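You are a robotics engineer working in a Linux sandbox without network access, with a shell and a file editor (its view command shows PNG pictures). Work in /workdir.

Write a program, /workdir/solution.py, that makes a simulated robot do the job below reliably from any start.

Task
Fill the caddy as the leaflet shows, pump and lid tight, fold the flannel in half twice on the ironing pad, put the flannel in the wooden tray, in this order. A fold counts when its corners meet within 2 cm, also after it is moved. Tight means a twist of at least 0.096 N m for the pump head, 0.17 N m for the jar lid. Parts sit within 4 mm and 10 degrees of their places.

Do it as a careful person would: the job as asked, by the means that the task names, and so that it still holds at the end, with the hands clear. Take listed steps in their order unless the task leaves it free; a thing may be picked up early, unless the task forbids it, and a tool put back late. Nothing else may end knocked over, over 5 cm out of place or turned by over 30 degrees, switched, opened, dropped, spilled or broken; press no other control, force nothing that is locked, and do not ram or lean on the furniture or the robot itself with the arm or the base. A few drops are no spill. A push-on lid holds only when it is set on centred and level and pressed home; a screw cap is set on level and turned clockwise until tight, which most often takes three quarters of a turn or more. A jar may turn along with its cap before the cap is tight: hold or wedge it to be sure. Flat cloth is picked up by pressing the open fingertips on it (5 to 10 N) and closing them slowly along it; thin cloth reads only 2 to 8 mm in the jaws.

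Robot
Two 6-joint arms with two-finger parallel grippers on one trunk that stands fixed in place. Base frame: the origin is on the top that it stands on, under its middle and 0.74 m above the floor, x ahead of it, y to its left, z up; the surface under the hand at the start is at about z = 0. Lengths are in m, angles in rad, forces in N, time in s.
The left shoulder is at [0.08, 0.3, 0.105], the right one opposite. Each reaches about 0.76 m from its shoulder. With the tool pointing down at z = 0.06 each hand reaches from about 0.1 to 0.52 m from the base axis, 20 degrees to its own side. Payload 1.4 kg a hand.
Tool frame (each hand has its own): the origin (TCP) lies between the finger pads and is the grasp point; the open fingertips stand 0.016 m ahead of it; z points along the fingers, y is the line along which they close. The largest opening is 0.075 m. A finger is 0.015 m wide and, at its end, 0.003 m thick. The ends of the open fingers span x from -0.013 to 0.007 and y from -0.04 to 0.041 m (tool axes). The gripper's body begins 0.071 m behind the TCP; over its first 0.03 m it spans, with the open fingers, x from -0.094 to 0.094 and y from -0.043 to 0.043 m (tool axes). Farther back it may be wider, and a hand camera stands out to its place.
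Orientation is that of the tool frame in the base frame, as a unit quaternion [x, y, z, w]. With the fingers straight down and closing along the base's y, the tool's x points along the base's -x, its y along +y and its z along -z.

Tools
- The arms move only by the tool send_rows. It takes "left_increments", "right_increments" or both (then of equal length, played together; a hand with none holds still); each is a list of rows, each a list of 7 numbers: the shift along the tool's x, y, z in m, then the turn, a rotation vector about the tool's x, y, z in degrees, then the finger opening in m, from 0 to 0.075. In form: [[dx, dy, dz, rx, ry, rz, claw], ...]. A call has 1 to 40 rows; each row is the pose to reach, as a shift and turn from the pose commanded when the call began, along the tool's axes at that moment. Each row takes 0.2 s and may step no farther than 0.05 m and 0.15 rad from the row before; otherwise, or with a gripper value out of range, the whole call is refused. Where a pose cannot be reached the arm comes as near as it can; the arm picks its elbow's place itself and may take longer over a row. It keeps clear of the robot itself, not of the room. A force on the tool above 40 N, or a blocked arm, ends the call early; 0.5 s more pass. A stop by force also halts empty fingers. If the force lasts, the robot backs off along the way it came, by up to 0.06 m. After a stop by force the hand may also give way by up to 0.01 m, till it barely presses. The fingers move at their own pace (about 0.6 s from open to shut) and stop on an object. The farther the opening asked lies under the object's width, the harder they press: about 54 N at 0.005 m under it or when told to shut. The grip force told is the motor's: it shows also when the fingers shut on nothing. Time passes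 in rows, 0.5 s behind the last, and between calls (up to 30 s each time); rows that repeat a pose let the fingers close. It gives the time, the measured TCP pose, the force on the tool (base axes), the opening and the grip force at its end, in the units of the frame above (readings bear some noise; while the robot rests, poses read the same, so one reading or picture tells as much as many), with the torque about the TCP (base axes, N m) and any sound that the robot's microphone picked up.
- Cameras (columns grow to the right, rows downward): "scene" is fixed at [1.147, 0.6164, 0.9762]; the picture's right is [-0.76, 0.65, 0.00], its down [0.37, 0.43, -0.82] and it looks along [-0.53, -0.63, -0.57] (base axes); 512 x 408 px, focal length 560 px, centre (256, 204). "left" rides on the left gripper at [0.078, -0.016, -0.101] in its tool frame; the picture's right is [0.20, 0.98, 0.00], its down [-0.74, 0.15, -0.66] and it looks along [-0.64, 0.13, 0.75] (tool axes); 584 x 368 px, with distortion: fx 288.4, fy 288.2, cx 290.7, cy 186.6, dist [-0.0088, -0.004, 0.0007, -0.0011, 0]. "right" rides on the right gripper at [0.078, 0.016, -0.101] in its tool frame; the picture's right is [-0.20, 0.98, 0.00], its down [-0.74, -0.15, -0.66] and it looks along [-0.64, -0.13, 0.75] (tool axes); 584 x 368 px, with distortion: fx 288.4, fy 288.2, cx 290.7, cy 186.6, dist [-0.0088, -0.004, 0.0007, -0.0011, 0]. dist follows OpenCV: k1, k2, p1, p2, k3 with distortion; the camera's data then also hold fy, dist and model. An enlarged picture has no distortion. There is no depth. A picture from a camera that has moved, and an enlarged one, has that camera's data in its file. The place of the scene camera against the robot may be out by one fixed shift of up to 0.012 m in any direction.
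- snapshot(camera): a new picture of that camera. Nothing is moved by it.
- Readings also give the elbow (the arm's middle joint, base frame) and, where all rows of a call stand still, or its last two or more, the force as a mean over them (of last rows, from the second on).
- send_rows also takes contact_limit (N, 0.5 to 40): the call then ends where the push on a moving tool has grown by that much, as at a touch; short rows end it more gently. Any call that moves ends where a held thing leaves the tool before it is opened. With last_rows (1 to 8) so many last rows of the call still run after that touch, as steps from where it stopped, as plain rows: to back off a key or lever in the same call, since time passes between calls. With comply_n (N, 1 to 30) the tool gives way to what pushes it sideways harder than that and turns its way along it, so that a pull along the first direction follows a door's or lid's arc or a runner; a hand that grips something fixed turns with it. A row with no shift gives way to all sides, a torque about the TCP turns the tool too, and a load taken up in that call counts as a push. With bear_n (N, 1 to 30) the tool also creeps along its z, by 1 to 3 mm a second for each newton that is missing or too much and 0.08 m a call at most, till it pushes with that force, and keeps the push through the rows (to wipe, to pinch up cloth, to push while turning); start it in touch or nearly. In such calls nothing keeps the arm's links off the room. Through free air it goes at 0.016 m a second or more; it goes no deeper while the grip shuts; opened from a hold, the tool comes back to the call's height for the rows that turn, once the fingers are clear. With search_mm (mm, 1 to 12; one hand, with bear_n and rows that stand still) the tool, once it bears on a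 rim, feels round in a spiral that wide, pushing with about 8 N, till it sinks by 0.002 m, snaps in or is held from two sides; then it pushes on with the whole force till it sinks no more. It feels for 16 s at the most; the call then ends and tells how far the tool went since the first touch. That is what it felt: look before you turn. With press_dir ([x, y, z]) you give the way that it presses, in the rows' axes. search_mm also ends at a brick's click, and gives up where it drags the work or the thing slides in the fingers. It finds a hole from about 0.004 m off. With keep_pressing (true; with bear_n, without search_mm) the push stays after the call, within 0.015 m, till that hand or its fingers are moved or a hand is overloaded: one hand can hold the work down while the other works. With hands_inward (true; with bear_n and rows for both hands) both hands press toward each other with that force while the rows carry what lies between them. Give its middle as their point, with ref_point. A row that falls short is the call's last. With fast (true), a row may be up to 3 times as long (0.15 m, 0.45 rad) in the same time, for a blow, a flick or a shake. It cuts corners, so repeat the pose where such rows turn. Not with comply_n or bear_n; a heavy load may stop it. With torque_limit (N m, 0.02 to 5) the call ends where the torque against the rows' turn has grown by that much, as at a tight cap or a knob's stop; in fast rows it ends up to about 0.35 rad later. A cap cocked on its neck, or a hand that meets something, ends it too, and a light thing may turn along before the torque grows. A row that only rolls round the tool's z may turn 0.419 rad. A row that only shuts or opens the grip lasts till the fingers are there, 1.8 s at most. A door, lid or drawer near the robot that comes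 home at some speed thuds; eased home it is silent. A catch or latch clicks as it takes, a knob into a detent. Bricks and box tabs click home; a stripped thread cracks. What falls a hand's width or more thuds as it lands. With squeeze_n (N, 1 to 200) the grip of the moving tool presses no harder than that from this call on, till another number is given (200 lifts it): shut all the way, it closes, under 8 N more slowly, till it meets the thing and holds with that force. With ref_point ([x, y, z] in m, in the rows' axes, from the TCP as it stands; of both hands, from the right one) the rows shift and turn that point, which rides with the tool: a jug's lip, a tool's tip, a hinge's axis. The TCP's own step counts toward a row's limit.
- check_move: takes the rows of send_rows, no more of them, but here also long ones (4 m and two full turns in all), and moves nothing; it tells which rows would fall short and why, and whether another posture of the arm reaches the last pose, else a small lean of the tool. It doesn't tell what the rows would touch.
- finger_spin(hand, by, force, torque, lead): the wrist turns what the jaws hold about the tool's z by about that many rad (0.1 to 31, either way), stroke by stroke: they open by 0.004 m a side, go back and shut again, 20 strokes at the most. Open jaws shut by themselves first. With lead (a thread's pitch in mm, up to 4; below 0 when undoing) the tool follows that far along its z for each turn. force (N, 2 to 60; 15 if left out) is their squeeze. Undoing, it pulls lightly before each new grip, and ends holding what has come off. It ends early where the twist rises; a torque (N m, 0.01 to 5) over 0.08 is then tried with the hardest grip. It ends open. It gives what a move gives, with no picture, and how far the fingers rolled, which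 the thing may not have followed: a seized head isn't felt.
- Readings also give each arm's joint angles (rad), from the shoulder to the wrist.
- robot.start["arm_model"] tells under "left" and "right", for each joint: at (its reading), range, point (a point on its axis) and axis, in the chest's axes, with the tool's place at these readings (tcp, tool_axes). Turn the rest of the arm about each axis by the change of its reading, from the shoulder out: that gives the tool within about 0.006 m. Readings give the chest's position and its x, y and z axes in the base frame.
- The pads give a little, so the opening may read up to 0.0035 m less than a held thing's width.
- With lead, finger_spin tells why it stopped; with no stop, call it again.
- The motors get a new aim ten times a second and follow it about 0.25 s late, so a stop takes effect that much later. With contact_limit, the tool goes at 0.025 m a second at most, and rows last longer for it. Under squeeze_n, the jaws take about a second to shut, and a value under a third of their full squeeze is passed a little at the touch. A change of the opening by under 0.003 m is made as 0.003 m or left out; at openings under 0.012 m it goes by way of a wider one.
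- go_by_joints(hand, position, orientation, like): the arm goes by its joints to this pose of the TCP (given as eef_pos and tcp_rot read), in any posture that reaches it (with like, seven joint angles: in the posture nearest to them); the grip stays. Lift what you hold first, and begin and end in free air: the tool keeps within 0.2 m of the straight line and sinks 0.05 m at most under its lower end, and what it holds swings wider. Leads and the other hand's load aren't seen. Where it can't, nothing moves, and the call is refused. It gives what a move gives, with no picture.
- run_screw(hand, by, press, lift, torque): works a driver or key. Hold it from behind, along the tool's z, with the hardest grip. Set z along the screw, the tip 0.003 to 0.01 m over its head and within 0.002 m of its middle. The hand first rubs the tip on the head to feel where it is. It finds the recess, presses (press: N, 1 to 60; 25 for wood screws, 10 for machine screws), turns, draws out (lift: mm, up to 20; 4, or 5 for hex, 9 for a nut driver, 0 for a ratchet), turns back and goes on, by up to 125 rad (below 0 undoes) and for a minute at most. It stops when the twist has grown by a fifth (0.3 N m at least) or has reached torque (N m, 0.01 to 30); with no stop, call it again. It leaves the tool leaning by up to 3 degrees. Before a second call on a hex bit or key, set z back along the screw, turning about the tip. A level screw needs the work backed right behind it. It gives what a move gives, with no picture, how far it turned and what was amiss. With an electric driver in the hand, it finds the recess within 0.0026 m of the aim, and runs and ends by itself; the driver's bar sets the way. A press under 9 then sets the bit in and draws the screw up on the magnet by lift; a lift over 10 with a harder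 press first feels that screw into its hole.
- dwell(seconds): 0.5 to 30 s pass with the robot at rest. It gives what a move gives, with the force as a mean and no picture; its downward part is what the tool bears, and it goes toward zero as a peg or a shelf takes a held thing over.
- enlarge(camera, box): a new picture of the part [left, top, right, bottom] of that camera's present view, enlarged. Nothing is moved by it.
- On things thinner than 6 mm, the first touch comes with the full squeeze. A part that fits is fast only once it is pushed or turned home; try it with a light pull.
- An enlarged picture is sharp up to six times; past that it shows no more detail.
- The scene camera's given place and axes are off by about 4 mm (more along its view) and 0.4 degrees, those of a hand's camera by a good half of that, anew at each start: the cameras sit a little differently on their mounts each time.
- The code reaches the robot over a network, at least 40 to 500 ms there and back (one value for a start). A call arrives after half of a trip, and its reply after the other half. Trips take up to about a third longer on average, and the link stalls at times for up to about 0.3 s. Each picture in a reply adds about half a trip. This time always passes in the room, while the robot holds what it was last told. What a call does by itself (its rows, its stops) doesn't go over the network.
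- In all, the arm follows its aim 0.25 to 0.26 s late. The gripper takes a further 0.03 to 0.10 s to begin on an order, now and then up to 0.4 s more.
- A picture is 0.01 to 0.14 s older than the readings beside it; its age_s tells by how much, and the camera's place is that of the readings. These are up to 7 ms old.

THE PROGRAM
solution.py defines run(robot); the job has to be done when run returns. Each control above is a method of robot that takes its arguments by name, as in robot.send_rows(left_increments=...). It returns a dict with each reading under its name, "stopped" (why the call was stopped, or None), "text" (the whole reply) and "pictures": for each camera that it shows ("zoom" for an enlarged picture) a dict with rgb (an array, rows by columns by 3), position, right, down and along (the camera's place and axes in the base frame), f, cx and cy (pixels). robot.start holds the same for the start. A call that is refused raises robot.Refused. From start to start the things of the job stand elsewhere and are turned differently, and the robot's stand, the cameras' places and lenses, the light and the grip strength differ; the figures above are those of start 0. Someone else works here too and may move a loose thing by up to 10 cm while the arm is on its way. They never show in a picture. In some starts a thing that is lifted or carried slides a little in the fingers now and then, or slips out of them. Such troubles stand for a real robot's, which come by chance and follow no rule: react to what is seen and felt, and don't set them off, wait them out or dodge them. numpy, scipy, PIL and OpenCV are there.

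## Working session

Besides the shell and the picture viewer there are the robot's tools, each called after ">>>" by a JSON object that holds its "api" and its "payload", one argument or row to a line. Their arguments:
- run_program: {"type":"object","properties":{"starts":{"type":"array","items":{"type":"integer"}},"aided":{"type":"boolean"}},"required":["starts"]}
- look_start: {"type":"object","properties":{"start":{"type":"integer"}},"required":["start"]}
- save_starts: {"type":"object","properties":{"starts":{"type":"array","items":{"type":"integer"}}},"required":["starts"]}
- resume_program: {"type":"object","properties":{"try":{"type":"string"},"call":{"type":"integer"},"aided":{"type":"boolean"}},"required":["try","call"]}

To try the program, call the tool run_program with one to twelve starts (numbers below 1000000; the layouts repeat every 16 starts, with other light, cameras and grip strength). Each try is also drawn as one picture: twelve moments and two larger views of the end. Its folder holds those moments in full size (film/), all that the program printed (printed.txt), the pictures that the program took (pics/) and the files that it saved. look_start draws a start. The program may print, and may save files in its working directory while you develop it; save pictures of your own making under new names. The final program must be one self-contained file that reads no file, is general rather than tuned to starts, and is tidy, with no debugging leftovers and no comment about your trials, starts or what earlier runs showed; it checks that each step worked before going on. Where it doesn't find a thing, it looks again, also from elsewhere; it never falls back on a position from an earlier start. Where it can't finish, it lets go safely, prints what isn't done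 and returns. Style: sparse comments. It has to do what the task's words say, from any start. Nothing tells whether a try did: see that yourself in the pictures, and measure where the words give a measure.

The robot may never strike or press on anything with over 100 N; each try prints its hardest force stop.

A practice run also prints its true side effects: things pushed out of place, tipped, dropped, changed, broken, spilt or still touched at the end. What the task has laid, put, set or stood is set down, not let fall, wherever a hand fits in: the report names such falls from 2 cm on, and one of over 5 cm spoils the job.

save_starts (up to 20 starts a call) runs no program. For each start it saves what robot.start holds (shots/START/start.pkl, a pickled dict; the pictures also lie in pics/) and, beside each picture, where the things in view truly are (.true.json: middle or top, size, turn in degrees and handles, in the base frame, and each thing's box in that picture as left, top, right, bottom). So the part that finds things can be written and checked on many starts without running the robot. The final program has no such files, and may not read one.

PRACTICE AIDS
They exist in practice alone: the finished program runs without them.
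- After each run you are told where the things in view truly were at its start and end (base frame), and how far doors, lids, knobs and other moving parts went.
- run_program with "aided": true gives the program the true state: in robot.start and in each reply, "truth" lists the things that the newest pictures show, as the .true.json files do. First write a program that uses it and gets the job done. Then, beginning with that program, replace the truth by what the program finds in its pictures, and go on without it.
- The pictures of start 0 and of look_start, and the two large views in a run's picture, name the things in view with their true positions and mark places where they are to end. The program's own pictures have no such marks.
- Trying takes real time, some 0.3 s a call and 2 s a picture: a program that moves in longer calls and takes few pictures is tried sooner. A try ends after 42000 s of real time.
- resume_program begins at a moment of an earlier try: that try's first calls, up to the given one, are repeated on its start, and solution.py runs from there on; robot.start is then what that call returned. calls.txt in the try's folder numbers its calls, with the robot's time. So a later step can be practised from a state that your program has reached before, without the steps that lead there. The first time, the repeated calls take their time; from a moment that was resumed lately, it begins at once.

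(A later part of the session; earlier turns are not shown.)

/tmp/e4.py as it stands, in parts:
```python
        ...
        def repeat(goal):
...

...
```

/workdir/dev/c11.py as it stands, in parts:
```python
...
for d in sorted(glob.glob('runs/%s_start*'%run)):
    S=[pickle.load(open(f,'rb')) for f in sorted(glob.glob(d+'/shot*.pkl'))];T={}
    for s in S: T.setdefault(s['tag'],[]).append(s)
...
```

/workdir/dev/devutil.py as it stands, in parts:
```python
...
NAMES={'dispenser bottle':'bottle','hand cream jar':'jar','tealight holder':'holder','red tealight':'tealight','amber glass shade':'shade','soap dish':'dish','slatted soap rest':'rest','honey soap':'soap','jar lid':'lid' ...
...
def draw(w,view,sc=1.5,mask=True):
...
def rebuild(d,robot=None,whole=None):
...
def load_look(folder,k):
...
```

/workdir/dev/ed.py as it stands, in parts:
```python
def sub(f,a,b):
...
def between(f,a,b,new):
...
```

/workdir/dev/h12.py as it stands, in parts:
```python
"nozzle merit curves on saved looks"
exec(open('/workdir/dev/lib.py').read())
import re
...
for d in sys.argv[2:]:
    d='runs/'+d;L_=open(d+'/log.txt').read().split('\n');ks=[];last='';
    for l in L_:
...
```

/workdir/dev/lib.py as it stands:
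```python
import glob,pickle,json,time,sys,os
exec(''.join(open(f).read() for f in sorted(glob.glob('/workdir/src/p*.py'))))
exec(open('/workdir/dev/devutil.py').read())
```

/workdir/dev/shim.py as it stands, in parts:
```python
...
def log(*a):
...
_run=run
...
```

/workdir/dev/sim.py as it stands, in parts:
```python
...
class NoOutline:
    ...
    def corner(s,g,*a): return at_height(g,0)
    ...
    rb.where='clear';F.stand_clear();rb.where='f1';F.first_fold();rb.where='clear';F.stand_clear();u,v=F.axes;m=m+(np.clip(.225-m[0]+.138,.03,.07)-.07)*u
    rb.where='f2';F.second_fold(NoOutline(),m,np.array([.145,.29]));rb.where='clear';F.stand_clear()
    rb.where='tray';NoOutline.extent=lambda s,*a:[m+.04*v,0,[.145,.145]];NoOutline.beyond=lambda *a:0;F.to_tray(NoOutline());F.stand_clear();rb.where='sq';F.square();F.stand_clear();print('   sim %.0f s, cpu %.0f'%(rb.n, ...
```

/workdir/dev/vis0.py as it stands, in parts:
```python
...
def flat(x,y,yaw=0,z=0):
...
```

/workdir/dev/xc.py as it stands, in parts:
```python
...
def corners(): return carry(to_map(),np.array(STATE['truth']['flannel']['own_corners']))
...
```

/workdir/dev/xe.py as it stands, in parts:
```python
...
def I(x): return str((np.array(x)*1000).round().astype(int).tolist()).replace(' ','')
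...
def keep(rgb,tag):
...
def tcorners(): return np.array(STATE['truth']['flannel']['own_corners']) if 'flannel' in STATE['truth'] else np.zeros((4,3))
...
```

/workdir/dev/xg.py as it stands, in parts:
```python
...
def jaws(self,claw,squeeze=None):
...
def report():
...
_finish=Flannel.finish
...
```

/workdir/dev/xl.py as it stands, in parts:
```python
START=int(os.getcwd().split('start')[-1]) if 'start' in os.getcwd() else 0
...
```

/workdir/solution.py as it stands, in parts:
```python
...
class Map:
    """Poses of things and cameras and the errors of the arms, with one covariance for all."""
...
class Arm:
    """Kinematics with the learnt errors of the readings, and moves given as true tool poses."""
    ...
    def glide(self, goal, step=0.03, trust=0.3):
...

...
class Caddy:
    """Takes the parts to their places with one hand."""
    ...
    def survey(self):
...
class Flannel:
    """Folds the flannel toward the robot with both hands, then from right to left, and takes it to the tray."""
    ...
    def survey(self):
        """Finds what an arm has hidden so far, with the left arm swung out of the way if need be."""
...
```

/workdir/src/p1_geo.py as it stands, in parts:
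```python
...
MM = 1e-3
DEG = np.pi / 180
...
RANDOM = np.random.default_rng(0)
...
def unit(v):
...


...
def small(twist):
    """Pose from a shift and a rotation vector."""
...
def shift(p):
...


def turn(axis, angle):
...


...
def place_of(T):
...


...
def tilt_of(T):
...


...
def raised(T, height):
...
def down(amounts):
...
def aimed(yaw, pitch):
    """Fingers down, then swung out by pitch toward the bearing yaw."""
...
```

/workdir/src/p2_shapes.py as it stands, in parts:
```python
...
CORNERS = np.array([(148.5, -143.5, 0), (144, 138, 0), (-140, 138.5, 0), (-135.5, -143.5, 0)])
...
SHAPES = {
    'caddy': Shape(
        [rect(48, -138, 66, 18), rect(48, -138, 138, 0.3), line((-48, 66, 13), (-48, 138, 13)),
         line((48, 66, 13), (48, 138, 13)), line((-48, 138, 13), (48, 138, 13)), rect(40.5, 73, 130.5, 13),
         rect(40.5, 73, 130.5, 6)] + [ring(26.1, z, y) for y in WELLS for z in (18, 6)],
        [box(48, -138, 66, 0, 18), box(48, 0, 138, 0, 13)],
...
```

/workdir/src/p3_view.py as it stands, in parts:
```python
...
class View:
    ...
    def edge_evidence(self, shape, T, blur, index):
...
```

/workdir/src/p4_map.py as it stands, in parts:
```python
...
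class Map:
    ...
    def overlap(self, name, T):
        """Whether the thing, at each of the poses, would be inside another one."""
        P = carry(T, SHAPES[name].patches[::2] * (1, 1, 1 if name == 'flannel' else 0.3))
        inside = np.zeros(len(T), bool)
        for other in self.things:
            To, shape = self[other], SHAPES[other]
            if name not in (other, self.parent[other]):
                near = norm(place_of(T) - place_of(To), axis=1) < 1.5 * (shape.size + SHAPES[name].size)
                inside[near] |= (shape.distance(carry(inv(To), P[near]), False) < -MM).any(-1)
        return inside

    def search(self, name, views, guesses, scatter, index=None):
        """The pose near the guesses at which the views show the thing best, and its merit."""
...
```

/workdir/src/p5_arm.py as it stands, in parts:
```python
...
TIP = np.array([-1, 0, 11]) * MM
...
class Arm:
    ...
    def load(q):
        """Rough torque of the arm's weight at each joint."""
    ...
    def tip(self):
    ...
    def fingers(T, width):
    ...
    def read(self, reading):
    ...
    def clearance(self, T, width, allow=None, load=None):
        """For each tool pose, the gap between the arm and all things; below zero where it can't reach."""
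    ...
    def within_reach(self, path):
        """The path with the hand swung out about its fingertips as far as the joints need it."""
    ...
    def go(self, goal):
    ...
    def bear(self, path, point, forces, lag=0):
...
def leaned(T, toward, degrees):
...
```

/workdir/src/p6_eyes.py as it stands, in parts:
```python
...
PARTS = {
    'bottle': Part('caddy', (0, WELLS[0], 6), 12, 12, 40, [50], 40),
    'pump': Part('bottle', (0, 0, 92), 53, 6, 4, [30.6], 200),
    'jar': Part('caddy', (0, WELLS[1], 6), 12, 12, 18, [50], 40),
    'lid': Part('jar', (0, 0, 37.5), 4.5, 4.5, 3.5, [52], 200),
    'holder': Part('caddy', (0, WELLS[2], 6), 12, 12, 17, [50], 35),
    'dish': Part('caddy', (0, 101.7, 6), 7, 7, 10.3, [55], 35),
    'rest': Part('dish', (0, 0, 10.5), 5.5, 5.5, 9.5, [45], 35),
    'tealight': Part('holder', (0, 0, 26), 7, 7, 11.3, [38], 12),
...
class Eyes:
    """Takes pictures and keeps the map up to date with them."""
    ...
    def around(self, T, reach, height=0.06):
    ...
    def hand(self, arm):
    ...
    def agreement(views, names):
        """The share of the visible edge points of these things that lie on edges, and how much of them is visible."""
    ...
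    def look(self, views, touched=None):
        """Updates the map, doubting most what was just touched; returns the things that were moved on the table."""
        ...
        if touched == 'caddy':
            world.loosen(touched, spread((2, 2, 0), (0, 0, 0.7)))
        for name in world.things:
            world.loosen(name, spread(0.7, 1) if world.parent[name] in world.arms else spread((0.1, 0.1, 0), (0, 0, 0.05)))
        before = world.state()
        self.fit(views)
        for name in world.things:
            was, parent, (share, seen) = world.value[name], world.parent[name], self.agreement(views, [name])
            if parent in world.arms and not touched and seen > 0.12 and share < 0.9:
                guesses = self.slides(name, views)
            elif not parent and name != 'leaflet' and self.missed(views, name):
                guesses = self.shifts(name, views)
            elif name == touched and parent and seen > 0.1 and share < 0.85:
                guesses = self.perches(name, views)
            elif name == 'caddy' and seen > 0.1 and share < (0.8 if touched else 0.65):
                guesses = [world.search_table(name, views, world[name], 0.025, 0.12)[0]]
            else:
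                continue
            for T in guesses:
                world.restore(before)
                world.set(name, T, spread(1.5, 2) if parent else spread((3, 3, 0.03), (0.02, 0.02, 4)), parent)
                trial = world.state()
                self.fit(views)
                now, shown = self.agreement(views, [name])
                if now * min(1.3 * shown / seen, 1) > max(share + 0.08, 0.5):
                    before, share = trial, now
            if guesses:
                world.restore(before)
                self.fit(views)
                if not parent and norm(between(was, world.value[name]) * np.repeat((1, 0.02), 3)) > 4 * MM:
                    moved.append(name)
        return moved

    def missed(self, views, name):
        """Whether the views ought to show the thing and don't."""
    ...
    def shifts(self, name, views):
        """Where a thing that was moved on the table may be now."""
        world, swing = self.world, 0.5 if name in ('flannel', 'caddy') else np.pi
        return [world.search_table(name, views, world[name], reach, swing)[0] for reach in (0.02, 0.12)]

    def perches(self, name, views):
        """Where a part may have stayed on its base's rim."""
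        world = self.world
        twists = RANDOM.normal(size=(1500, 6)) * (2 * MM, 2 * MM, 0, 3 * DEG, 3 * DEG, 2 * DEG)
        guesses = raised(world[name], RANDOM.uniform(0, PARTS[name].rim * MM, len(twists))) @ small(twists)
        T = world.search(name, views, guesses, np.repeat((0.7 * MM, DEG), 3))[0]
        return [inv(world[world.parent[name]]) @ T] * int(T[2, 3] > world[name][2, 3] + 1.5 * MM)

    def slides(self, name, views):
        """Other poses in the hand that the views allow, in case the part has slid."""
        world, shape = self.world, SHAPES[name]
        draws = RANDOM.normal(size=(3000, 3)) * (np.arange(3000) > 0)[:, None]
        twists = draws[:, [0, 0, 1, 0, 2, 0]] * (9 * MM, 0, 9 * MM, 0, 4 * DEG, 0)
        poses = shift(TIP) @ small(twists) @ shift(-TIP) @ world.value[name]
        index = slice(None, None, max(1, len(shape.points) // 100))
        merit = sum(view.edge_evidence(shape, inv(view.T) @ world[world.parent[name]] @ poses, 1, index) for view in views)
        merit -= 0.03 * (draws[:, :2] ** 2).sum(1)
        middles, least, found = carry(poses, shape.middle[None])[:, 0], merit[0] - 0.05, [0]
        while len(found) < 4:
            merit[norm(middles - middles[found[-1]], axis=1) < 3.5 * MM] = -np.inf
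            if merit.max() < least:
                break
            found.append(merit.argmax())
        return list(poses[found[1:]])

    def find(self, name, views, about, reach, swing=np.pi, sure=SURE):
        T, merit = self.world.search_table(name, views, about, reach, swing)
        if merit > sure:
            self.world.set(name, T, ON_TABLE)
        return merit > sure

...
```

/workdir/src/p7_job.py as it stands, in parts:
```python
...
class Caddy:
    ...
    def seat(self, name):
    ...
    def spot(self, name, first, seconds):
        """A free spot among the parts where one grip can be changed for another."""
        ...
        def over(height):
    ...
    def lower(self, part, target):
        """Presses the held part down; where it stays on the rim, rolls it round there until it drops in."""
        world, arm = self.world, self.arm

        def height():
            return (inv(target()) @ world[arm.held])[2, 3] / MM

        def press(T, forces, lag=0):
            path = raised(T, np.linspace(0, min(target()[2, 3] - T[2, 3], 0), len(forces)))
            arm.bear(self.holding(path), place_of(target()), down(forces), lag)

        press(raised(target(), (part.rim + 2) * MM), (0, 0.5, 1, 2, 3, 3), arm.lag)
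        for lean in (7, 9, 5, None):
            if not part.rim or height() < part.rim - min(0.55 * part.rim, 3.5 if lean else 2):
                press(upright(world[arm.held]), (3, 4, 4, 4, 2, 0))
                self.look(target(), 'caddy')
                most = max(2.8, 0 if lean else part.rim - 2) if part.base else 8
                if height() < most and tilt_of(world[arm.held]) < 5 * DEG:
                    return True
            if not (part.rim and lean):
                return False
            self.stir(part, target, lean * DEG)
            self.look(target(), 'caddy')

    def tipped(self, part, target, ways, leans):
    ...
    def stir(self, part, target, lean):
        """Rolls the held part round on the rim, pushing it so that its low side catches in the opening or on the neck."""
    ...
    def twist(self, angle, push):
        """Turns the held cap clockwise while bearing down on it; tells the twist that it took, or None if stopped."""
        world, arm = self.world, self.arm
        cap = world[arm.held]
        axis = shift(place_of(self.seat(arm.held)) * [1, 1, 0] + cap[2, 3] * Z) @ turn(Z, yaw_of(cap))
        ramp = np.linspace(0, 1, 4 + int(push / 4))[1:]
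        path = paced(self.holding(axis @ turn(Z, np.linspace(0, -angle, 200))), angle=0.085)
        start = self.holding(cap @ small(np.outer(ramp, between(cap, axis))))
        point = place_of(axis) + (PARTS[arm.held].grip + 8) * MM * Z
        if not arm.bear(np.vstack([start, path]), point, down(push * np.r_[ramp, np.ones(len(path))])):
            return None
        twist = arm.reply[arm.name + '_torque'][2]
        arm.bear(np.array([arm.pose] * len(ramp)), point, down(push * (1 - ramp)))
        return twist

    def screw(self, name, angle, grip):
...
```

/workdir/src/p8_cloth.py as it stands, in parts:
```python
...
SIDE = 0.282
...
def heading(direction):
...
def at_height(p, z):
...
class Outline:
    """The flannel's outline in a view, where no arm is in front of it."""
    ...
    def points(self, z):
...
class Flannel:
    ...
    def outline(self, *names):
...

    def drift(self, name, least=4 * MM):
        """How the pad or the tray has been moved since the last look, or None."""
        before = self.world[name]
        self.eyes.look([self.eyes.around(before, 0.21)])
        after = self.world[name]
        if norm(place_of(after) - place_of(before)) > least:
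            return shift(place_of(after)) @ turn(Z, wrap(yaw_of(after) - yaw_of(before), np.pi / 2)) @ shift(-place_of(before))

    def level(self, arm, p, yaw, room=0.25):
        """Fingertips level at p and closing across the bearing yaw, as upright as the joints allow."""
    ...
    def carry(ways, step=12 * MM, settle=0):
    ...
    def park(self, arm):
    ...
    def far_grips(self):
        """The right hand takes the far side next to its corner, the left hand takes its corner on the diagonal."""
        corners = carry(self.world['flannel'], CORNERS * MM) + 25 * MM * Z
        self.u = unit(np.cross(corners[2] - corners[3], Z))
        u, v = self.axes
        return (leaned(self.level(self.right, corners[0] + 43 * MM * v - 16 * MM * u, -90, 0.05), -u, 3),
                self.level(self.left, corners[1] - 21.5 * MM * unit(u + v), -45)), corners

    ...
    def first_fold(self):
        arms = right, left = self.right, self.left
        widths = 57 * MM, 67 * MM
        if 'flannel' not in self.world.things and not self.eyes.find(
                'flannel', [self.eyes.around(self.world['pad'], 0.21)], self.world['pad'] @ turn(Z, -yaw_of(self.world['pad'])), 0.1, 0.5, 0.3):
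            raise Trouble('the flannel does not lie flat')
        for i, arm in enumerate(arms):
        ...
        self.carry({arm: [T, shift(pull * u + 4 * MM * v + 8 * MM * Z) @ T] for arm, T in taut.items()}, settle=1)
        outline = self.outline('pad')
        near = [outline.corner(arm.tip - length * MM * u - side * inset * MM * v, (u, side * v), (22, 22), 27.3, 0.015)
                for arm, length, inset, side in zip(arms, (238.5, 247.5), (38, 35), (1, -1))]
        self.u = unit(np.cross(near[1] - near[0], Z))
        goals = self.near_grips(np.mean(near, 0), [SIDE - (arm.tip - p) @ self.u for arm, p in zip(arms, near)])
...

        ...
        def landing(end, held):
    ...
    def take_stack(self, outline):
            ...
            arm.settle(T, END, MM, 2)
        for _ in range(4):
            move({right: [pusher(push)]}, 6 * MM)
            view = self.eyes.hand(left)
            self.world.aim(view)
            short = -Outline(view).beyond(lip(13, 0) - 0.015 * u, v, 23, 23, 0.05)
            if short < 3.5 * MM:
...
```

```bash
cd /workdir; cat > /tmp/f4.py <<'EOF'
exec(open('/workdir/dev/lib.py').read())
import re
D=[];N=[]
for f in sorted(glob.glob('runs/04[1235]_start*')):
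    s=open(f+'/log.txt').read()
    i=s.find('> second_fold');j=s.find('@ SEC')
    if i<0 or j<0 or '142' in f or '135' in f or '108' in f: continue
    seg=s[i:j+70];S=np.array(json.loads(re.search(r'@ SEC (\S+)',seg)[1]))*[1,-1]
    sh=[pickle.load(open(p,'rb')) for p in sorted(glob.glob(f+'/shot*.pkl'),key=lambda s:int(s.split('shot')[-1][:-4]))]
    k=[d['tag'] for d in sh].index('second_fold');flat,held,ff=sh[0],sh[k-1],sh[k]
    w,e,R,L=rebuild(held['state']);w0=rebuild(flat['state'])[0]
    c=held['corners'];u=unit(np.cross(c[2]-c[3],Z));u=unit(np.cross(sh[k-2]['corners'][2]-sh[k-2]['corners'][3],Z));B=np.array([u,np.cross(Z,u)])
    T=w.value['flannel'];off=carry(T,CORNERS*MM)[:,:2].mean(0)-flat['corners'][:,:2].mean(0);off=np.r_[off,0]
    end=np.array(json.loads(re.findall(r'corner (\S+) from guess',seg)[-1]))*MM
    d=S[2:].mean(0)-S[:2].mean(0);m=(c[1]+c[2])/2;n=(c[0]+c[3])/2
    x=np.r_[d,S[3]-S[2],B@(end-off-m)/MM,B@(end-off-c[2])/MM,B@(R.tip-off-n)/MM,B@(m-R.tip+off)/MM,B@(c[3]-c[0])/MM,B@(c[1]-c[2])/MM,B@((ff['corners'][1]+ff['corners'][2])/2-m)/MM,R.width/MM,(place_of(w['scene'])-m)@B[1]/MM,n[2]/MM,R.tip[2]/MM]
    D.append(x);N.append(f[-3:])
D=np.array(D);names='du dv Ru Rv eu ev e2u e2v bu bv lu lv ru rv Lu Lv mu mv w eye nz tz'.split()
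C=np.corrcoef(D.T)
for i,n in enumerate(names): print(n.ljust(5),'%6.1f %5.1f '%(D[:,i].mean(),D[:,i].std()),C[i,:4].round(2))
def reg(y,xs):
    A=np.c_[np.ones(len(D)),np.array([D[:,names.index(x)]-D[:,names.index(x)].mean() for x in xs]).T];p=np.linalg.lstsq(A,D[:,names.index(y)],rcond=None)[0];print(y,xs,p.round(2),(A@p-D[:,names.index(y)]).std().round(2))
reg('dv',['ev']);reg('dv',['ev','lv']);reg('dv',['ev','lv','w']);reg('dv',['ev','lv','bv','w']);reg('du',['eu']);reg('du',['eu','bu']);reg('du',['e2u','bu','Lu','ru']);reg('Rv',['rv','w','lv']);reg('Ru',['ru','w','lu'])
np.save('/tmp/D2.npy',D)
EOF
python /tmp/f4.py
```

```text
du       1.2   3.9  [ 1.    0.4   0.23 -0.  ]
dv      -1.4   6.2  [0.4  1.   0.24 0.2 ]
Ru       5.3   6.7  [0.23 0.24 1.   0.72]
Rv      -9.7   5.6  [-0.    0.2   0.72  1.  ]
eu       1.4   2.7  [0.61 0.28 0.38 0.27]
ev       6.1   3.0  [0.42 0.71 0.45 0.37]
e2u      4.6   3.4  [0.55 0.12 0.09 0.27]
e2v      4.4   3.9  [0.44 0.7  0.6  0.54]
bu      33.0   4.1  [0.01 0.06 0.37 0.1 ]
bv      17.3   6.4  [-0.26 -0.16 -0.35 -0.44]
lu     -41.6   4.4  [ 0.23 -0.15  0.27  0.15]
lv     230.5   4.5  [ 0.2  -0.02  0.32  0.13]
ru      21.1   8.4  [-0.03  0.08  0.52  0.48]
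rv     -19.3  11.4  [ 0.13  0.18  0.41 -0.05]
Lu       6.6   5.3  [ 0.1  -0.13 -0.26  0.08]
Lv      -3.5   3.3  [0.27 0.34 0.6  0.6 ]
mu      -1.1   0.5  [-0.07 -0.1   0.48  0.38]
mv       2.3   0.8  [-0.21  0.28 -0.22 -0.11]
w        7.8   1.6  [-0.14  0.24 -0.38 -0.28]
eye   -447.3 678.9  [-0.05  0.09 -0.11 -0.07]
nz      51.8   6.0  [0.37 0.04 0.48 0.18]
tz      36.8   1.1  [-0.32 -0.4  -0.12  0.14]
dv ['ev'] [-1.4   1.47] 4.4
dv ['ev', 'lv'] [-1.4   1.48 -0.1 ] 4.37
dv ['ev', 'lv', 'w'] [-1.4   1.5   0.    1.08] 4.04
dv ['ev', 'lv', 'bv', 'w'] [-1.4   1.53  0.01  0.05  1.07] 4.03
du ['eu'] [1.23 0.88] 3.07
du ['eu', 'bu'] [ 1.23  0.94 -0.15] 3.02
du ['e2u', 'bu', 'Lu', 'ru'] [ 1.23  1.02 -0.1  -0.36 -0.07] 2.86
Rv ['rv', 'w', 'lv'] [-9.7  -0.04 -0.98  0.06] 5.38
Ru ['ru', 'w', 'lu'] [ 5.28  0.37 -1.28  0.3 ] 5.19
```

```bash
cd /workdir; cp -r src src_bak_045; cat > /tmp/e.py <<'EOF'
exec(open('/workdir/dev/ed.py').read())
sub('p6_eyes.py',"""            if parent in world.arms and not touched and seen > 0.12 and share < 0.9:
                guesses = self.slides(name, views)
            elif not parent and name != 'leaflet' and self.missed(views, name):""",
"""            if parent in world.arms and seen > 0.12 and share < (0.7 if touched else 0.9):
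                guesses = self.slides(name, views, *((1.5, 15) if touched else (9, 4)))
            elif not parent and (name != 'leaflet' or 'caddy' in moved) and self.missed(views, name):""")
sub('p6_eyes.py',"0.5 if name in ('flannel', 'caddy') else np.pi","0.5 if name in ('flannel', 'caddy', 'leaflet') else np.pi")
between('p6_eyes.py',"    def slides(","    def find(self",'''    def slides(self, name, views, slide, pivot):
        """Other poses in the hand that the views allow, in case the part has slid (mm) or pivoted (degrees) between the fingers."""
        world, shape = self.world, SHAPES[name]
        draws = RANDOM.normal(size=(3000, 3)) * (np.arange(3000) > 0)[:, None]
        twists = draws[:, [0, 0, 1, 0, 2, 0]] * (slide * MM, 0, slide * MM, 0, pivot * DEG, 0)
        poses = shift(TIP) @ small(twists) @ shift(-TIP) @ world.value[name]
        index = slice(None, None, max(1, len(shape.points) // 100))
        merit = sum(view.edge_evidence(shape, inv(view.T) @ world[world.parent[name]] @ poses, 1, index) for view in views)
        merit -= 0.03 * (draws[:, :2] ** 2).sum(1)
        marks, least, found = carry(poses, shape.points[index][::10]), merit[0] - 0.05, [0]
        while len(found) < 4:
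            merit[norm(marks - marks[found[-1]], axis=-1).mean(1) < 3.5 * MM] = -np.inf
            if merit.max() < least:
                break
            found.append(merit.argmax())
        return list(poses[found[1:]])

''')
sub('p4_map.py',"if name not in (other, self.parent[other]):\n                near = norm","if name not in (other, self.parent[other]) and {name, other} != {'caddy', 'leaflet'}:\n                near = norm")
EOF
python /tmp/e.py; cat dev/ed.py; cat > /tmp/piv2.py <<'EOF'
exec(open('/workdir/dev/lib.py').read())
from multiprocessing import Pool
def one(a):
    f,k=a
    try: w,e,R,L,vs,truth=load_look(f,k)
    except Exception as x: return None
    d=pickle.load(open('%s/look%03d.pkl'%(f,k),'rb'));held=R.held
    nx=pickle.load(open('%s/look%03d.pkl'%(f,k+1),'rb'))
    T={NAMES.get(n,'pump' if n=='pump head' else n):t for n,t in truth.items()}
    called=[];_s=e.slides;e.slides=lambda *a:called.append(1) or _s(*a)
    t0=time.process_time();e.look(vs,d['touched'])
    old=rebuild(nx['state'])[0]
    return f[5:],k,held,T[held]['tilt'],tilt_of(w[held])/DEG,e.agreement(vs,[held])[0],len(called),norm(between(old.value[held],w.value[held])[3:])/DEG if old.parent[held]=='right' else -1,time.process_time()-t0
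jobs=[]
for f in sorted(glob.glob('runs/04[245]_start*')):
    for p in sorted(glob.glob(f+'/look*.pkl'))[:-1]:
        d=pickle.load(open(p,'rb'))
        if d['state']['arms']['right']['held'] and d.get('touched')=='caddy' and d['truth']: jobs.append((f,int(p[-7:-4])))
print(len(jobs))
with Pool(os.cpu_count()) as P: res=[r for r in P.map(one,jobs) if r]
print(len(res),sum(r[6] for r in res))
for r in res:
    if r[3]>6 or r[4]>5: print('%s %d %s true %.0f est %.0f agree %.2f called %d chg %.0f cpu %.0f'%r)
EOF
nproc; time OMP_NUM_THREADS=1 timeout 570 python /tmp/piv2.py
```

```text
def sub(f,a,b):
    f='/workdir/src/'+f if not f.startswith('/') and not f.startswith('dev') else f
    s=open(f).read();assert s.count(a)==1,(f,a,s.count(a));open(f,'w').write(s.replace(a,b))
def between(f,a,b,new):
    f='/workdir/src/'+f if not f.startswith('dev') else f
    s=open(f).read();assert s.count(a)==1,(a,s.count(a));i=s.index(a);j=s.index(b,i+1) if b else len(s);open(f,'w').write(s[:i]+new+s[j:])
2
398
398 71
044_start120 51 jar true 2 est 10 agree 0.69 called 1 chg -1 cpu 2
044_start120 87 dish true 0 est 6 agree 0.67 called 1 chg 2 cpu 2
044_start120 94 dish true 2 est 7 agree 0.54 called 1 chg 1 cpu 1
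044_start120 100 dish true 4 est 9 agree 0.57 called 1 chg 0 cpu 1
044_start120 101 dish true 4 est 9 agree 0.58 called 1 chg 0 cpu 1
044_start120 102 dish true 0 est 5 agree 0.59 called 1 chg 0 cpu 26
044_start128 52 jar true 7 est 2 agree 0.74 called 0 chg 0 cpu 2
044_start128 53 jar true 8 est 2 agree 0.82 called 0 chg 0 cpu 0
044_start128 54 jar true 8 est 3 agree 0.76 called 0 chg 0 cpu 4
044_start128 55 jar true 9 est 0 agree 0.82 called 0 chg 0 cpu 0
044_start128 56 jar true 8 est 1 agree 0.74 called 0 chg 0 cpu 2
044_start128 57 jar true 8 est 1 agree 0.71 called 0 chg -1 cpu 0
044_start129 7 bottle true 4 est 9 agree 0.76 called 1 chg 6 cpu 3
044_start130 61 jar true 1 est 20 agree 0.74 called 1 chg -1 cpu 2
044_start130 133 tealight true 10 est 1 agree 0.66 called 1 chg 5 cpu 1
044_start131 106 tealight true 10 est 11 agree 0.94 called 1 chg 2 cpu 2
045_start132 51 jar true 2 est 11 agree 0.79 called 1 chg -1 cpu 2
045_start133 51 jar true 2 est 12 agree 0.80 called 1 chg -1 cpu 3
045_start134 8 bottle true 17 est 17 agree 0.87 called 1 chg 19 cpu 4
045_start134 9 bottle true 19 est 18 agree 0.88 called 1 chg 18 cpu 1
045_start134 10 bottle true 19 est 18 agree 0.88 called 1 chg 18 cpu 3
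045_start134 11 bottle true 18 est 18 agree 0.79 called 1 chg -1 cpu 1
045_start136 91 rest true 7 est 5 agree 0.87 called 0 chg 0 cpu 0
045_start137 93 dish true 7 est 9 agree 0.73 called 1 chg 7 cpu 1
045_start142 7 bottle true 11 est 8 agree 0.78 called 1 chg 9 cpu 1
045_start142 8 bottle true 22 est 23 agree 0.85 called 1 chg 22 cpu 3
045_start142 9 bottle true 21 est 24 agree 0.74 called 1 chg 24 cpu 1
045_start142 10 bottle true 26 est 24 agree 0.80 called 1 chg 23 cpu 2
045_start142 11 bottle true 24 est 23 agree 0.87 called 1 chg 23 cpu 1
045_start142 12 bottle true 27 est 27 agree 0.77 called 1 chg 26 cpu 3
045_start142 13 bottle true 25 est 26 agree 0.76 called 1 chg -1 cpu 1
045_start142 20 pump true 13 est 13 agree 0.87 called 1 chg 13 cpu 10
045_start142 21 pump true 13 est 11 agree 0.83 called 1 chg -1 cpu 3
045_start143 105 dish true 2 est 7 agree 0.73 called 1 chg -1 cpu 1
real	3m55.191s
user	6m50.175s
sys	0m6.119s
```

```bash
cd /workdir; cat > /tmp/piv3.py <<'EOF'
exec(open('/workdir/dev/lib.py').read())
for f,k in [('044_start120',51),('044_start129',7),('044_start130',61),('044_start130',133),('044_start131',106),('045_start132',51),('045_start133',51),('045_start134',8),('045_start134',11),('045_start137',93),('045_start142',7),('045_start142',9),('045_start142',13),('045_start142',20),('045_start143',105),('042_start96',261),('042_start96',265)]:
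    try: w,e,R,L,vs,truth=load_look('runs/'+f,k)
    except Exception as x: print(f,x);continue
    held=R.held;T={NAMES.get(n,'pump' if n=='pump head' else n):t for n,t in truth.items()}
    got=[];_s=e.slides;e.slides=lambda *a:got.append(e.agreement(vs,[held])) or _s(*a)
    e.look(vs,'caddy');print(f,k,held,'true %.0f est %.0f'%(T[held]['tilt'],tilt_of(w[held])/DEG),np.round(got,2),np.round(e.agreement(vs,[held]),2))
EOF
python /tmp/piv3.py
```

```text
044_start120 51 jar true 2 est 10 [[0.51 0.32]] [0.72 0.35]
044_start129 7 bottle true 4 est 9 [[0.63 0.41]] [0.76 0.4 ]
044_start130 61 jar true 1 est 23 [[0.64 0.35]] [0.73 0.43]
044_start130 133 tealight true 10 est 1 [[0.66 0.71]] [0.66 0.71]
044_start131 106 tealight true 10 est 11 [[0.51 0.65]] [0.94 0.68]
045_start132 51 jar true 2 est 26 [[0.59 0.33]] [0.68 0.37]
045_start133 51 jar true 2 est 12 [[0.67 0.35]] [0.77 0.35]
045_start134 8 bottle true 17 est 17 [[0.27 0.61]] [0.85 0.65]
045_start134 11 bottle true 18 est 18 [[0.38 0.6 ]] [0.8  0.66]
045_start137 93 dish true 7 est 2 [[0.53 0.85]] [0.53 0.85]
045_start142 7 bottle true 11 est 8 [[0.53 0.61]] [0.81 0.58]
045_start142 9 bottle true 21 est 23 [[0.43 0.48]] [0.72 0.5 ]
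045_start142 13 bottle true 25 est 26 [[0.47 0.48]] [0.79 0.49]
045_start142 20 pump true 13 est 13 [[0.52 0.46]] [0.88 0.46]
045_start143 105 dish true 2 est 7 [[0.62 0.45]] [0.72 0.45]
042_start96 261 holder true 27 est 29 [[0.21 0.45]] [0.88 0.27]
042_start96 265 holder true 50 est 6 [[0.26 0.59]] [0.26 0.59]
```

```bash
cd /workdir; cat > /tmp/e.py <<'EOF'
exec(open('/workdir/dev/ed.py').read())
sub('p6_eyes.py',"""            if parent in world.arms and seen > 0.12 and share < (0.7 if touched else 0.9):
                guesses = self.slides(name, views, *((1.5, 15) if touched else (9, 4)))
""","""            pressed = touched and parent in world.arms
            if parent in world.arms and seen > 0.12 and share < (0.62 if pressed else 0.9):
                guesses = self.slides(name, views, *((1.5, 15) if pressed else (9, 4)))
""")
sub('p6_eyes.py',"> max(share + 0.08, 0.5):","> max(share + (0.24 if pressed else 0.08), 0.5):")
for a,b in (("12, 12, 40, [50], 40)","12, 12, 40, [50], 200)"),("12, 12, 18, [50], 40)","12, 12, 18, [50], 200)"),("17, [50], 35)","17, [50], 200)"),("[55], 35)","[55], 200)"),("[45], 35)","[45], 200)")): sub('p6_eyes.py',a,b)
between('p6_eyes.py',"    def perches(","    def slides(",'''    def perches(self, name, views):
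        """Where a part may have stayed on its base's rim, level or leaning with one edge down in its seat."""
        world, T, rim = self.world, self.world[name], PARTS[name].rim * MM
        twists = RANDOM.normal(size=(1500, 6)) * (2 * MM, 2 * MM, 0, 3 * DEG, 3 * DEG, 2 * DEG)
        radius, ways = PARTS[name].widths[0] * MM / 2, turn(Z, RANDOM.uniform(0, 7, 1500))[:, :3, 0]
        spans = RANDOM.uniform(1.1, 2, (1500, 1)) * radius
        leans = shift((2 * radius - spans) * -ways + radius * ways) @ small(np.c_[0 * ways, np.cross(Z, ways) * np.arctan(rim / spans)])
        guesses = np.vstack([raised(T, RANDOM.uniform(0, rim, 1500)) @ small(twists), T @ leans @ shift(-radius * ways)])
        T = world.search(name, views, guesses, np.repeat((0.7 * MM, DEG), 3))[0]
        return [inv(world[world.parent[name]]) @ T] * int(T[2, 3] > world[name][2, 3] + 1.5 * MM)

''')
sub('p7_job.py',"""        for _ in range(4):
            stroke = arm.stroke(over(part.rim + 9))
""","""        for _ in range(4):
            if arm.clearance(over(part.rim + 4), arm.width, {part.base: 1}) < -4 * MM:
                break
            stroke = arm.stroke(over(part.rim + 9))
""")
sub('p7_job.py',"""            if not (part.rim and lean):
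                return False
            self.stir(part, target, lean * DEG)
            self.look(target(), 'caddy')
""","""            if not (part.rim and lean) or pivoted():
                return False
            self.stir(part, target, lean * DEG)
            self.look(target(), 'caddy')
            if pivoted():
                return False
""")
sub('p7_job.py',"""        world, arm = self.world, self.arm

        def height():
            return (inv(target()) @ world[arm.held])[2, 3] / MM
""","""        world, arm, hold = self.world, self.arm, self.world.value[self.arm.held]

        def height():
            return (inv(target()) @ world[arm.held])[2, 3] / MM

        def pivoted():
            return tilt_of(inv(hold) @ world.value[arm.held]) > 7 * DEG
""")
sub('p7_job.py',"""        arm.bear(np.array([arm.pose] * len(ramp)), point, down(push * (1 - ramp)))
        return twist
""","""        self.ease_off(point, push * (1 - ramp))
        return twist

    def ease_off(self, point, pushes):
        \"\"\"Takes the push off; its first steps show whether an overload has not ended it already.\"\"\"
        arm, pose = self.arm, self.arm.pose
        if pushes[0] > 15:
            arm.bear(np.array([pose] * 2), point, down(pushes[:2]))
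            pushes = pushes[2:]
            if arm.reply[arm.name + '_wrist_force'][2] < 0.35 * pushes[0]:
                arm.command, pushes = arm.reading, np.zeros(2)
        arm.bear(np.array([pose] * len(pushes)), point, down(pushes))
""")
sub('p8_cloth.py',"""                self.level(self.left, corners[1] - 21.5 * MM * unit(u + v), -45)), corners""","""                leaned(self.level(self.left, corners[1] - 21.5 * MM * unit(u + v), -45), -unit(u + v), 3)), corners""")
sub('p8_cloth.py',"""        outline = self.outline('pad')
        end = outline.corner(ends[1] + ((arm.tip - ends[1]) @ v + 0.232) * v, (u, -v), (45, 50), 32)
        goal = landing(end, SIDE - (end - arm.tip) @ v)
""","""        end = ends[1] + ((arm.tip - ends[1]) @ v + 0.232) * v
        end = self.close_up(end - 0.05 * u + 0.045 * v).corner(end, (u, -v), (22, 22), 32) + 3.5 * MM * u + 5 * MM * v
        self.park(self.left)
        goal = landing(end, SIDE - (end - arm.tip) @ v)
""")
sub('p8_cloth.py',"""    def drift(self""",'''    def close_up(self, spot):
        """The outline as the left hand's camera sees it from over a spot."""
        arm, T = self.left, aimed(heading(self.u), 0)
        arm.go(arm.within_reach((shift(at_height(spot, 185) - place_of(T @ arm.mount)) @ T)[None])[0])
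        view = self.eyes.hand(arm)
        self.eyes.look([view, self.eyes.around(self.world['pad'], 0.19)])
        return Outline(view)

    def drift(self''')
EOF
python /tmp/e.py; cat src/p1_geo.py | grep -n -A4 -E '^def (small|turn|raised|tilt_of|down|aimed)'; cat dev/xk.py dev/xl.py; sed -n '70,100p' dev/shim.py; sed -n 1,200p dev/sim.py | head -60
```

```text
41:def small(twist):
42-    """Pose from a shift and a rotation vector."""
43-    twist = np.asarray(twist, float)
44-    rows = twist.reshape(-1, 6)
45-    T = np.tile(np.eye(4), (len(rows), 1, 1))
--
58:def turn(axis, angle):
59-    return small(np.multiply.outer(angle, np.r_[0, 0, 0, axis]))
60-
61-
62-def frame(rotation, p):
--
92:def tilt_of(T):
93-    return np.arccos(np.clip(T[..., 2, 2], -1, 1))
94-
95-
96-def upright(T):
--
100:def raised(T, height):
101-    return shift(np.multiply.outer(height, Z)) @ T
102-
103-
104:def down(amounts):
105-    return np.outer(amounts, -Z)
106-
107-
108:def aimed(yaw, pitch):
109-    """Fingers down, then swung out by pitch toward the bearing yaw."""
110-    return turn(Z, yaw) @ turn(Y, np.pi - np.asarray(pitch))
111-
112-

START=int(os.getcwd().split('start')[-1]) if 'start' in os.getcwd() else 0
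def offs(F):
    c=tcorners();B=np.array(F.axes);return np.array([B@(c[i]-c.mean(0))*[1,-1] for i in(2,1,0,3)])
def spread_(): c=tcorners();return 1000*norm(c[:,None,:2]-c[:,:2],axis=-1).max()
def pushed(F,p):
    view=F.eyes.around(shift(p),.1,.06);keep(view.rgb,'pushed');keep(F.eyes.hand(F.left).rgb,'hand');c=tcorners()[[2,1,0,3]]
    pad=STATE['truth']['ironing pad'];v=F.axes[1]
    log('@ PU',I((c-pad.get('centre',pad.get('top')))@v-PAD),'z',I(c[:,2]),'%.0f'%spread_())
Flannel.pushed=pushed
_shut=Flannel.shut
def shut(F,lip,lean):
    if KIND=='A':
        F.left.glide(F.dustpan(lip(6.5,15),lean));F.left.jaws(0,40)
    else: _shut(F,lip,lean)
    keep(F.eyes.around(shift(lip(0,0)),.1,.06).rgb,'shut')
    log('@ SH l%d w%.1f'%(lean,F.left.width*1000),I(F.left.tip-lip(0,0)))
Flannel.shut=shut
KIND='ABC'[START%3];OVERHANG=dict(A=0.02,B=0.023,C=0.03)[KIND];LAST=(30,50)[START%2];WALL=(-40,-20)[START//2%2]
def cloth_only(robot):
    world=Map();eyes=Eyes(robot,world);R,L=Arm(robot,'right',world),Arm(robot,'left',world);STATE['cap']=430
    log('@ V',KIND,LAST,WALL);STATE['stage']='flat'
    Caddy(world,eyes,R).survey();F=Flannel(world,eyes,R,L)
    def once(outline):
        del F.to_tray;SHOTS[:]=SHOTS[-1:];before=offs(F);F.take_stack(outline);arm=L;pad,u,v=F.axes_of('pad')
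        F.carry({arm:[shift(0.03*Z+0.005*v)@arm.pose]});arm.command=arm.reading
        p0=arm.tip+((pad-arm.tip)@v+0.085)*v
        key=lambda a,z,l:leaned(posed(aimed(heading(u),0),at_height(p0+a*MM*v,z)),-v,l)
        F.carry({arm:[posed(arm.pose,at_height(arm.tip-0.03*v,150)),key(-80,177,45)]},18*MM)
        F.carry({arm:[key(*k) for k in((-80,137,45),(-45,97,45),(-13,62,LAST),(0,39,LAST))]},11*MM)
        _letgo([arm],0.04,0.05);STATE['stage']='to_tray'
    F.to_tray=once
    _finish(F);log('@ DONE')
def caddy_only(robot):
    STATE['cap']=1300;Flannel.finish=lambda F:report();_run(robot)
experiment=cloth_only if START<120 else caddy_only

START=int(os.getcwd().split('start')[-1]) if 'start' in os.getcwd() else 0
def spread_(): c=tcorners();return 1000*norm(c[:,None,:2]-c[:,:2],axis=-1).max()
_shut=Flannel.shut
def shut(F,lip,lean):
    keep(F.eyes.hand(F.left).rgb,'hand');c=tcorners()[[2,1,0,3]]
    pad=STATE['truth'].get('ironing pad',dict(centre=0));v=F.axes[1]
    log('@ PU',I((c-pad.get('centre',pad.get('top')))@v-PAD),'z',I(c[:,2]),'%.0f'%spread_())
    _shut(F,lip,lean)
    log('@ SH l%d w%.1f'%(lean,F.left.width*1000),I(F.left.tip-lip(0,0)))
Flannel.shut=shut
_beyond=Outline.beyond
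def beyond(O,p,o,lo,hi,reach=.035):
    r=_beyond(O,p,o,lo,hi,reach)
    if reach==.05: log('@ OV %.0f'%(13+r*1000))
    return r
Outline.beyond=beyond
_route=Arm.route
def route(a,g):
    p=_route(a,g)
    if a.held: f=(p@a.world.value[a.held])[:,2,3]*1000;log('   route %.0f/%.0f'%(f.max(),f[-1]))
    return p
Arm.route=route
_run=run
def run(robot):
    try: globals().get('experiment',_run)(Spy(robot))
    except (Exception,Cap_):
        log(traceback.format_exc());print(traceback.format_exc()[-90:])
"kinematic dry run: perfect arms, no pictures"
exec(open('/workdir/dev/t6.py').read().split("if __name__")[0])
def why(a,tt,wd):
    g=a.clearance(tt,wd,dict(pad=1,flannel=1,tray=.004));T=tt[g.argmin()];q=a.joints(T)[0];fr=a.true_frames(q);o=[b for b in a.world.arms.values() if b is not a][0]
    parts={'hand':carry(T,a.body_skin)};parts.update({'link%d'%i:carry(fr[j],p) for i,(j,p) in enumerate(LINK_SKINS)})
    r=[(convex(pc)(P).min(),n,'piece%d'%k) for n,P in parts.items() for k,pc in enumerate(o.pieces())]+[(np.hypot(P[:,0],P[:,1]).min()-.025,n,'post') for n,P in parts.items()]
    b=min(r);return '%.0f %s %s'%(b[0]*1000,*b[1:]),(a.joints(tt)[0][a.joints(tt)[1].argmin()]/DEG).round()
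class Dry:
    def __init__(s,w): s.w=w;s.n=0
    def send_rows(s,**k):
        r=dict(stopped=None,text='')
        for n,a in s.w.arms.items():
            T=a.command;wd=a.width
            if n+'_increments' in k:
                rows=np.array(k[n+'_increments'],float);json.dumps(k);P=small(rows[:,:6]*([1]*3+[DEG]*3));D=between(np.vstack([np.eye(4)[None],P[:-1]]),P)
                assert len(rows)<=40 and norm(D[:,:3],axis=1).max()<.05 and norm(D[:,3:],axis=1).max()<.15,(norm(D[:,:3],axis=1).max(),norm(D[:,3:],axis=1).max())
                Ts=a.command@P;T=Ts[-1];wd=max(rows[-1,6],.008);s.n+=len(rows)*.2+.7
                q=a.solve(Ts);tt=a.tool(q);room=a.joints(tt)[1].min();gap=a.clearance(tt,wd,dict(pad=1,flannel=1,tray=.004)).min()
                if room<.1 or gap<.012 and s.where=="tray" or gap<.002: print('   ',n,s.where,'room %.2f gap %.0f'%(room,gap*1000),place_of(T),why(a,tt,wd))
            r.update({n+'_gripper_width':wd,n+'_tcp_rot':Rotation.from_matrix(T[:3,:3]).as_quat(),n+'_eef_pos':T[:3,3]})
        return r
class NoOutline:
    _p=Arm.pressing;Arm.pressing=lambda s,path,point,f:NoOutline._p(s,path,point,0*f)
    def corner(s,g,*a): return at_height(g,0)
for st in eval(sys.argv[1]+','):
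    w,E,R,L=truemap(st);rb=Dry(w);R.robot=L.robot=rb;t0=time.time()
    f=[t for t in json.load(open(f'shots/{st}/pics/000_scene.true.json'))['things'] if t['name']=='flannel'][0];c=np.array(f['own_corners']);d=c[0]-c[3]+c[1]-c[2]
    w.set('flannel',shift(c.mean(0)*[1,1,0])@turn(Z,np.arctan2(d[1],d[0]))@shift(-CORNERS.mean(0)*MM),ON_TABLE)
    if 'tray' not in w.things: w.set('tray',shift([.3,.1,0]),ON_TABLE)
    for n,p in PARTS.items(): w.set(n,seat_of(n),ON_TABLE,p.base)
    w.aim=lambda v:0;Outline=lambda v:NoOutline();F=Flannel(w,E,R,L);F.look=lambda a:None;F.drift=lambda *a:None;E.look=lambda *a:[];E.hand=E.around=lambda *a:0;F.outline=lambda *a:NoOutline();m=place_of(w['flannel'])
    print(st)
    rb.where='clear';F.stand_clear();rb.where='f1';F.first_fold();rb.where='clear';F.stand_clear();u,v=F.axes;m=m+(np.clip(.225-m[0]+.138,.03,.07)-.07)*u
    rb.where='f2';F.second_fold(NoOutline(),m,np.array([.145,.29]));rb.where='clear';F.stand_clear()
    rb.where='tray';NoOutline.extent=lambda s,*a:[m+.04*v,0,[.145,.145]];NoOutline.beyond=lambda *a:0;F.to_tray(NoOutline());F.stand_clear();rb.where='sq';F.square();F.stand_clear();print('   sim %.0f s, cpu %.0f'%(rb.n,time.time()-t0),flush=True)
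```

```bash
cd /workdir; cat > /tmp/e.py <<'EOF'
exec(open('/workdir/dev/ed.py').read())
sub('p6_eyes.py',"shift((2 * radius - spans) * -ways + radius * ways)","shift((spans - radius) * ways)")
EOF
python /tmp/e.py; cat > dev/xm.py <<'EOF'

_close=Flannel.close_up
def close_up(F,spot):
    _h=F.eyes.hand;got=[];F.eyes.hand=lambda a:got.append(_h(a)) or got[0]
    try: O=_close(F,spot)
    finally: del F.eyes.hand
    keep(draw(F.world,got[0],1)[:,:,::-1],'close');u,v=F.axes;S=F.outline('pad');g=spot+.05*u-.045*v;c=tcorners();B=np.array(F.axes)
    log('@ CU',I(B@(O.corner(g,(u,-v),(22,22),32)-OFF[0]-c[2])),'scene',I(B@(S.corner(g,(u,-v),(45,50),32)-OFF[0]-c[2])),'eye',I(B@(O.eye-g)))
    return O
Flannel.close_up=close_up
OFF=[0]
_ff=Flannel.first_fold
def first_fold(F):
    if 'flannel' in F.world.things and STATE['truth']: OFF[0]=np.r_[carry(F.world['flannel'],CORNERS*MM)[:,:2].mean(0)-tcorners()[:,:2].mean(0),0]
    _ff(F)
Flannel.first_fold=first_fold
_p2=Flannel.pinch
def pinch2(F,arm,T,width,*a):
    _p2(F,arm,T,width,*a)
    if arm is F.left and START%3==0 and STATE.get('repinch'):
        arm.jaws(width);arm.glide(raised(arm.pose,0.025));arm.command=arm.reading;keep(F.eyes.around(T,.07,.03).rgb,'let');_p2(F,arm,T,width,*a)
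Flannel.pinch=pinch2
def cloth_only(robot):
    world=Map();eyes=Eyes(robot,world);R,L=Arm(robot,'right',world),Arm(robot,'left',world);STATE['cap']=430
    STATE['stage']='flat';STATE['repinch']=True
    Caddy(world,eyes,R).survey();F=Flannel(world,eyes,R,L);_finish(F);log('@ DONE')
def caddy_only(robot):
    STATE['cap']=1300;Flannel.finish=lambda F:report();_run(robot)
experiment=cloth_only if START<156 else caddy_only
EOF
dev/mk.sh dev/devutil.py dev/shim.py dev/xe.py dev/xg.py dev/xl.py dev/xm.py; python -c "import ast;ast.parse(open('solution.py').read())"; timeout 500 python dev/sim.py 0,1,9,15 2>&1 | cut -c1-170 | grep -v ' f1 \| tray \| sq '
```

```text
0
   sim 152 s, cpu 1
1
   sim 156 s, cpu 1
9
   sim 156 s, cpu 1
15
   sim 156 s, cpu 1
```

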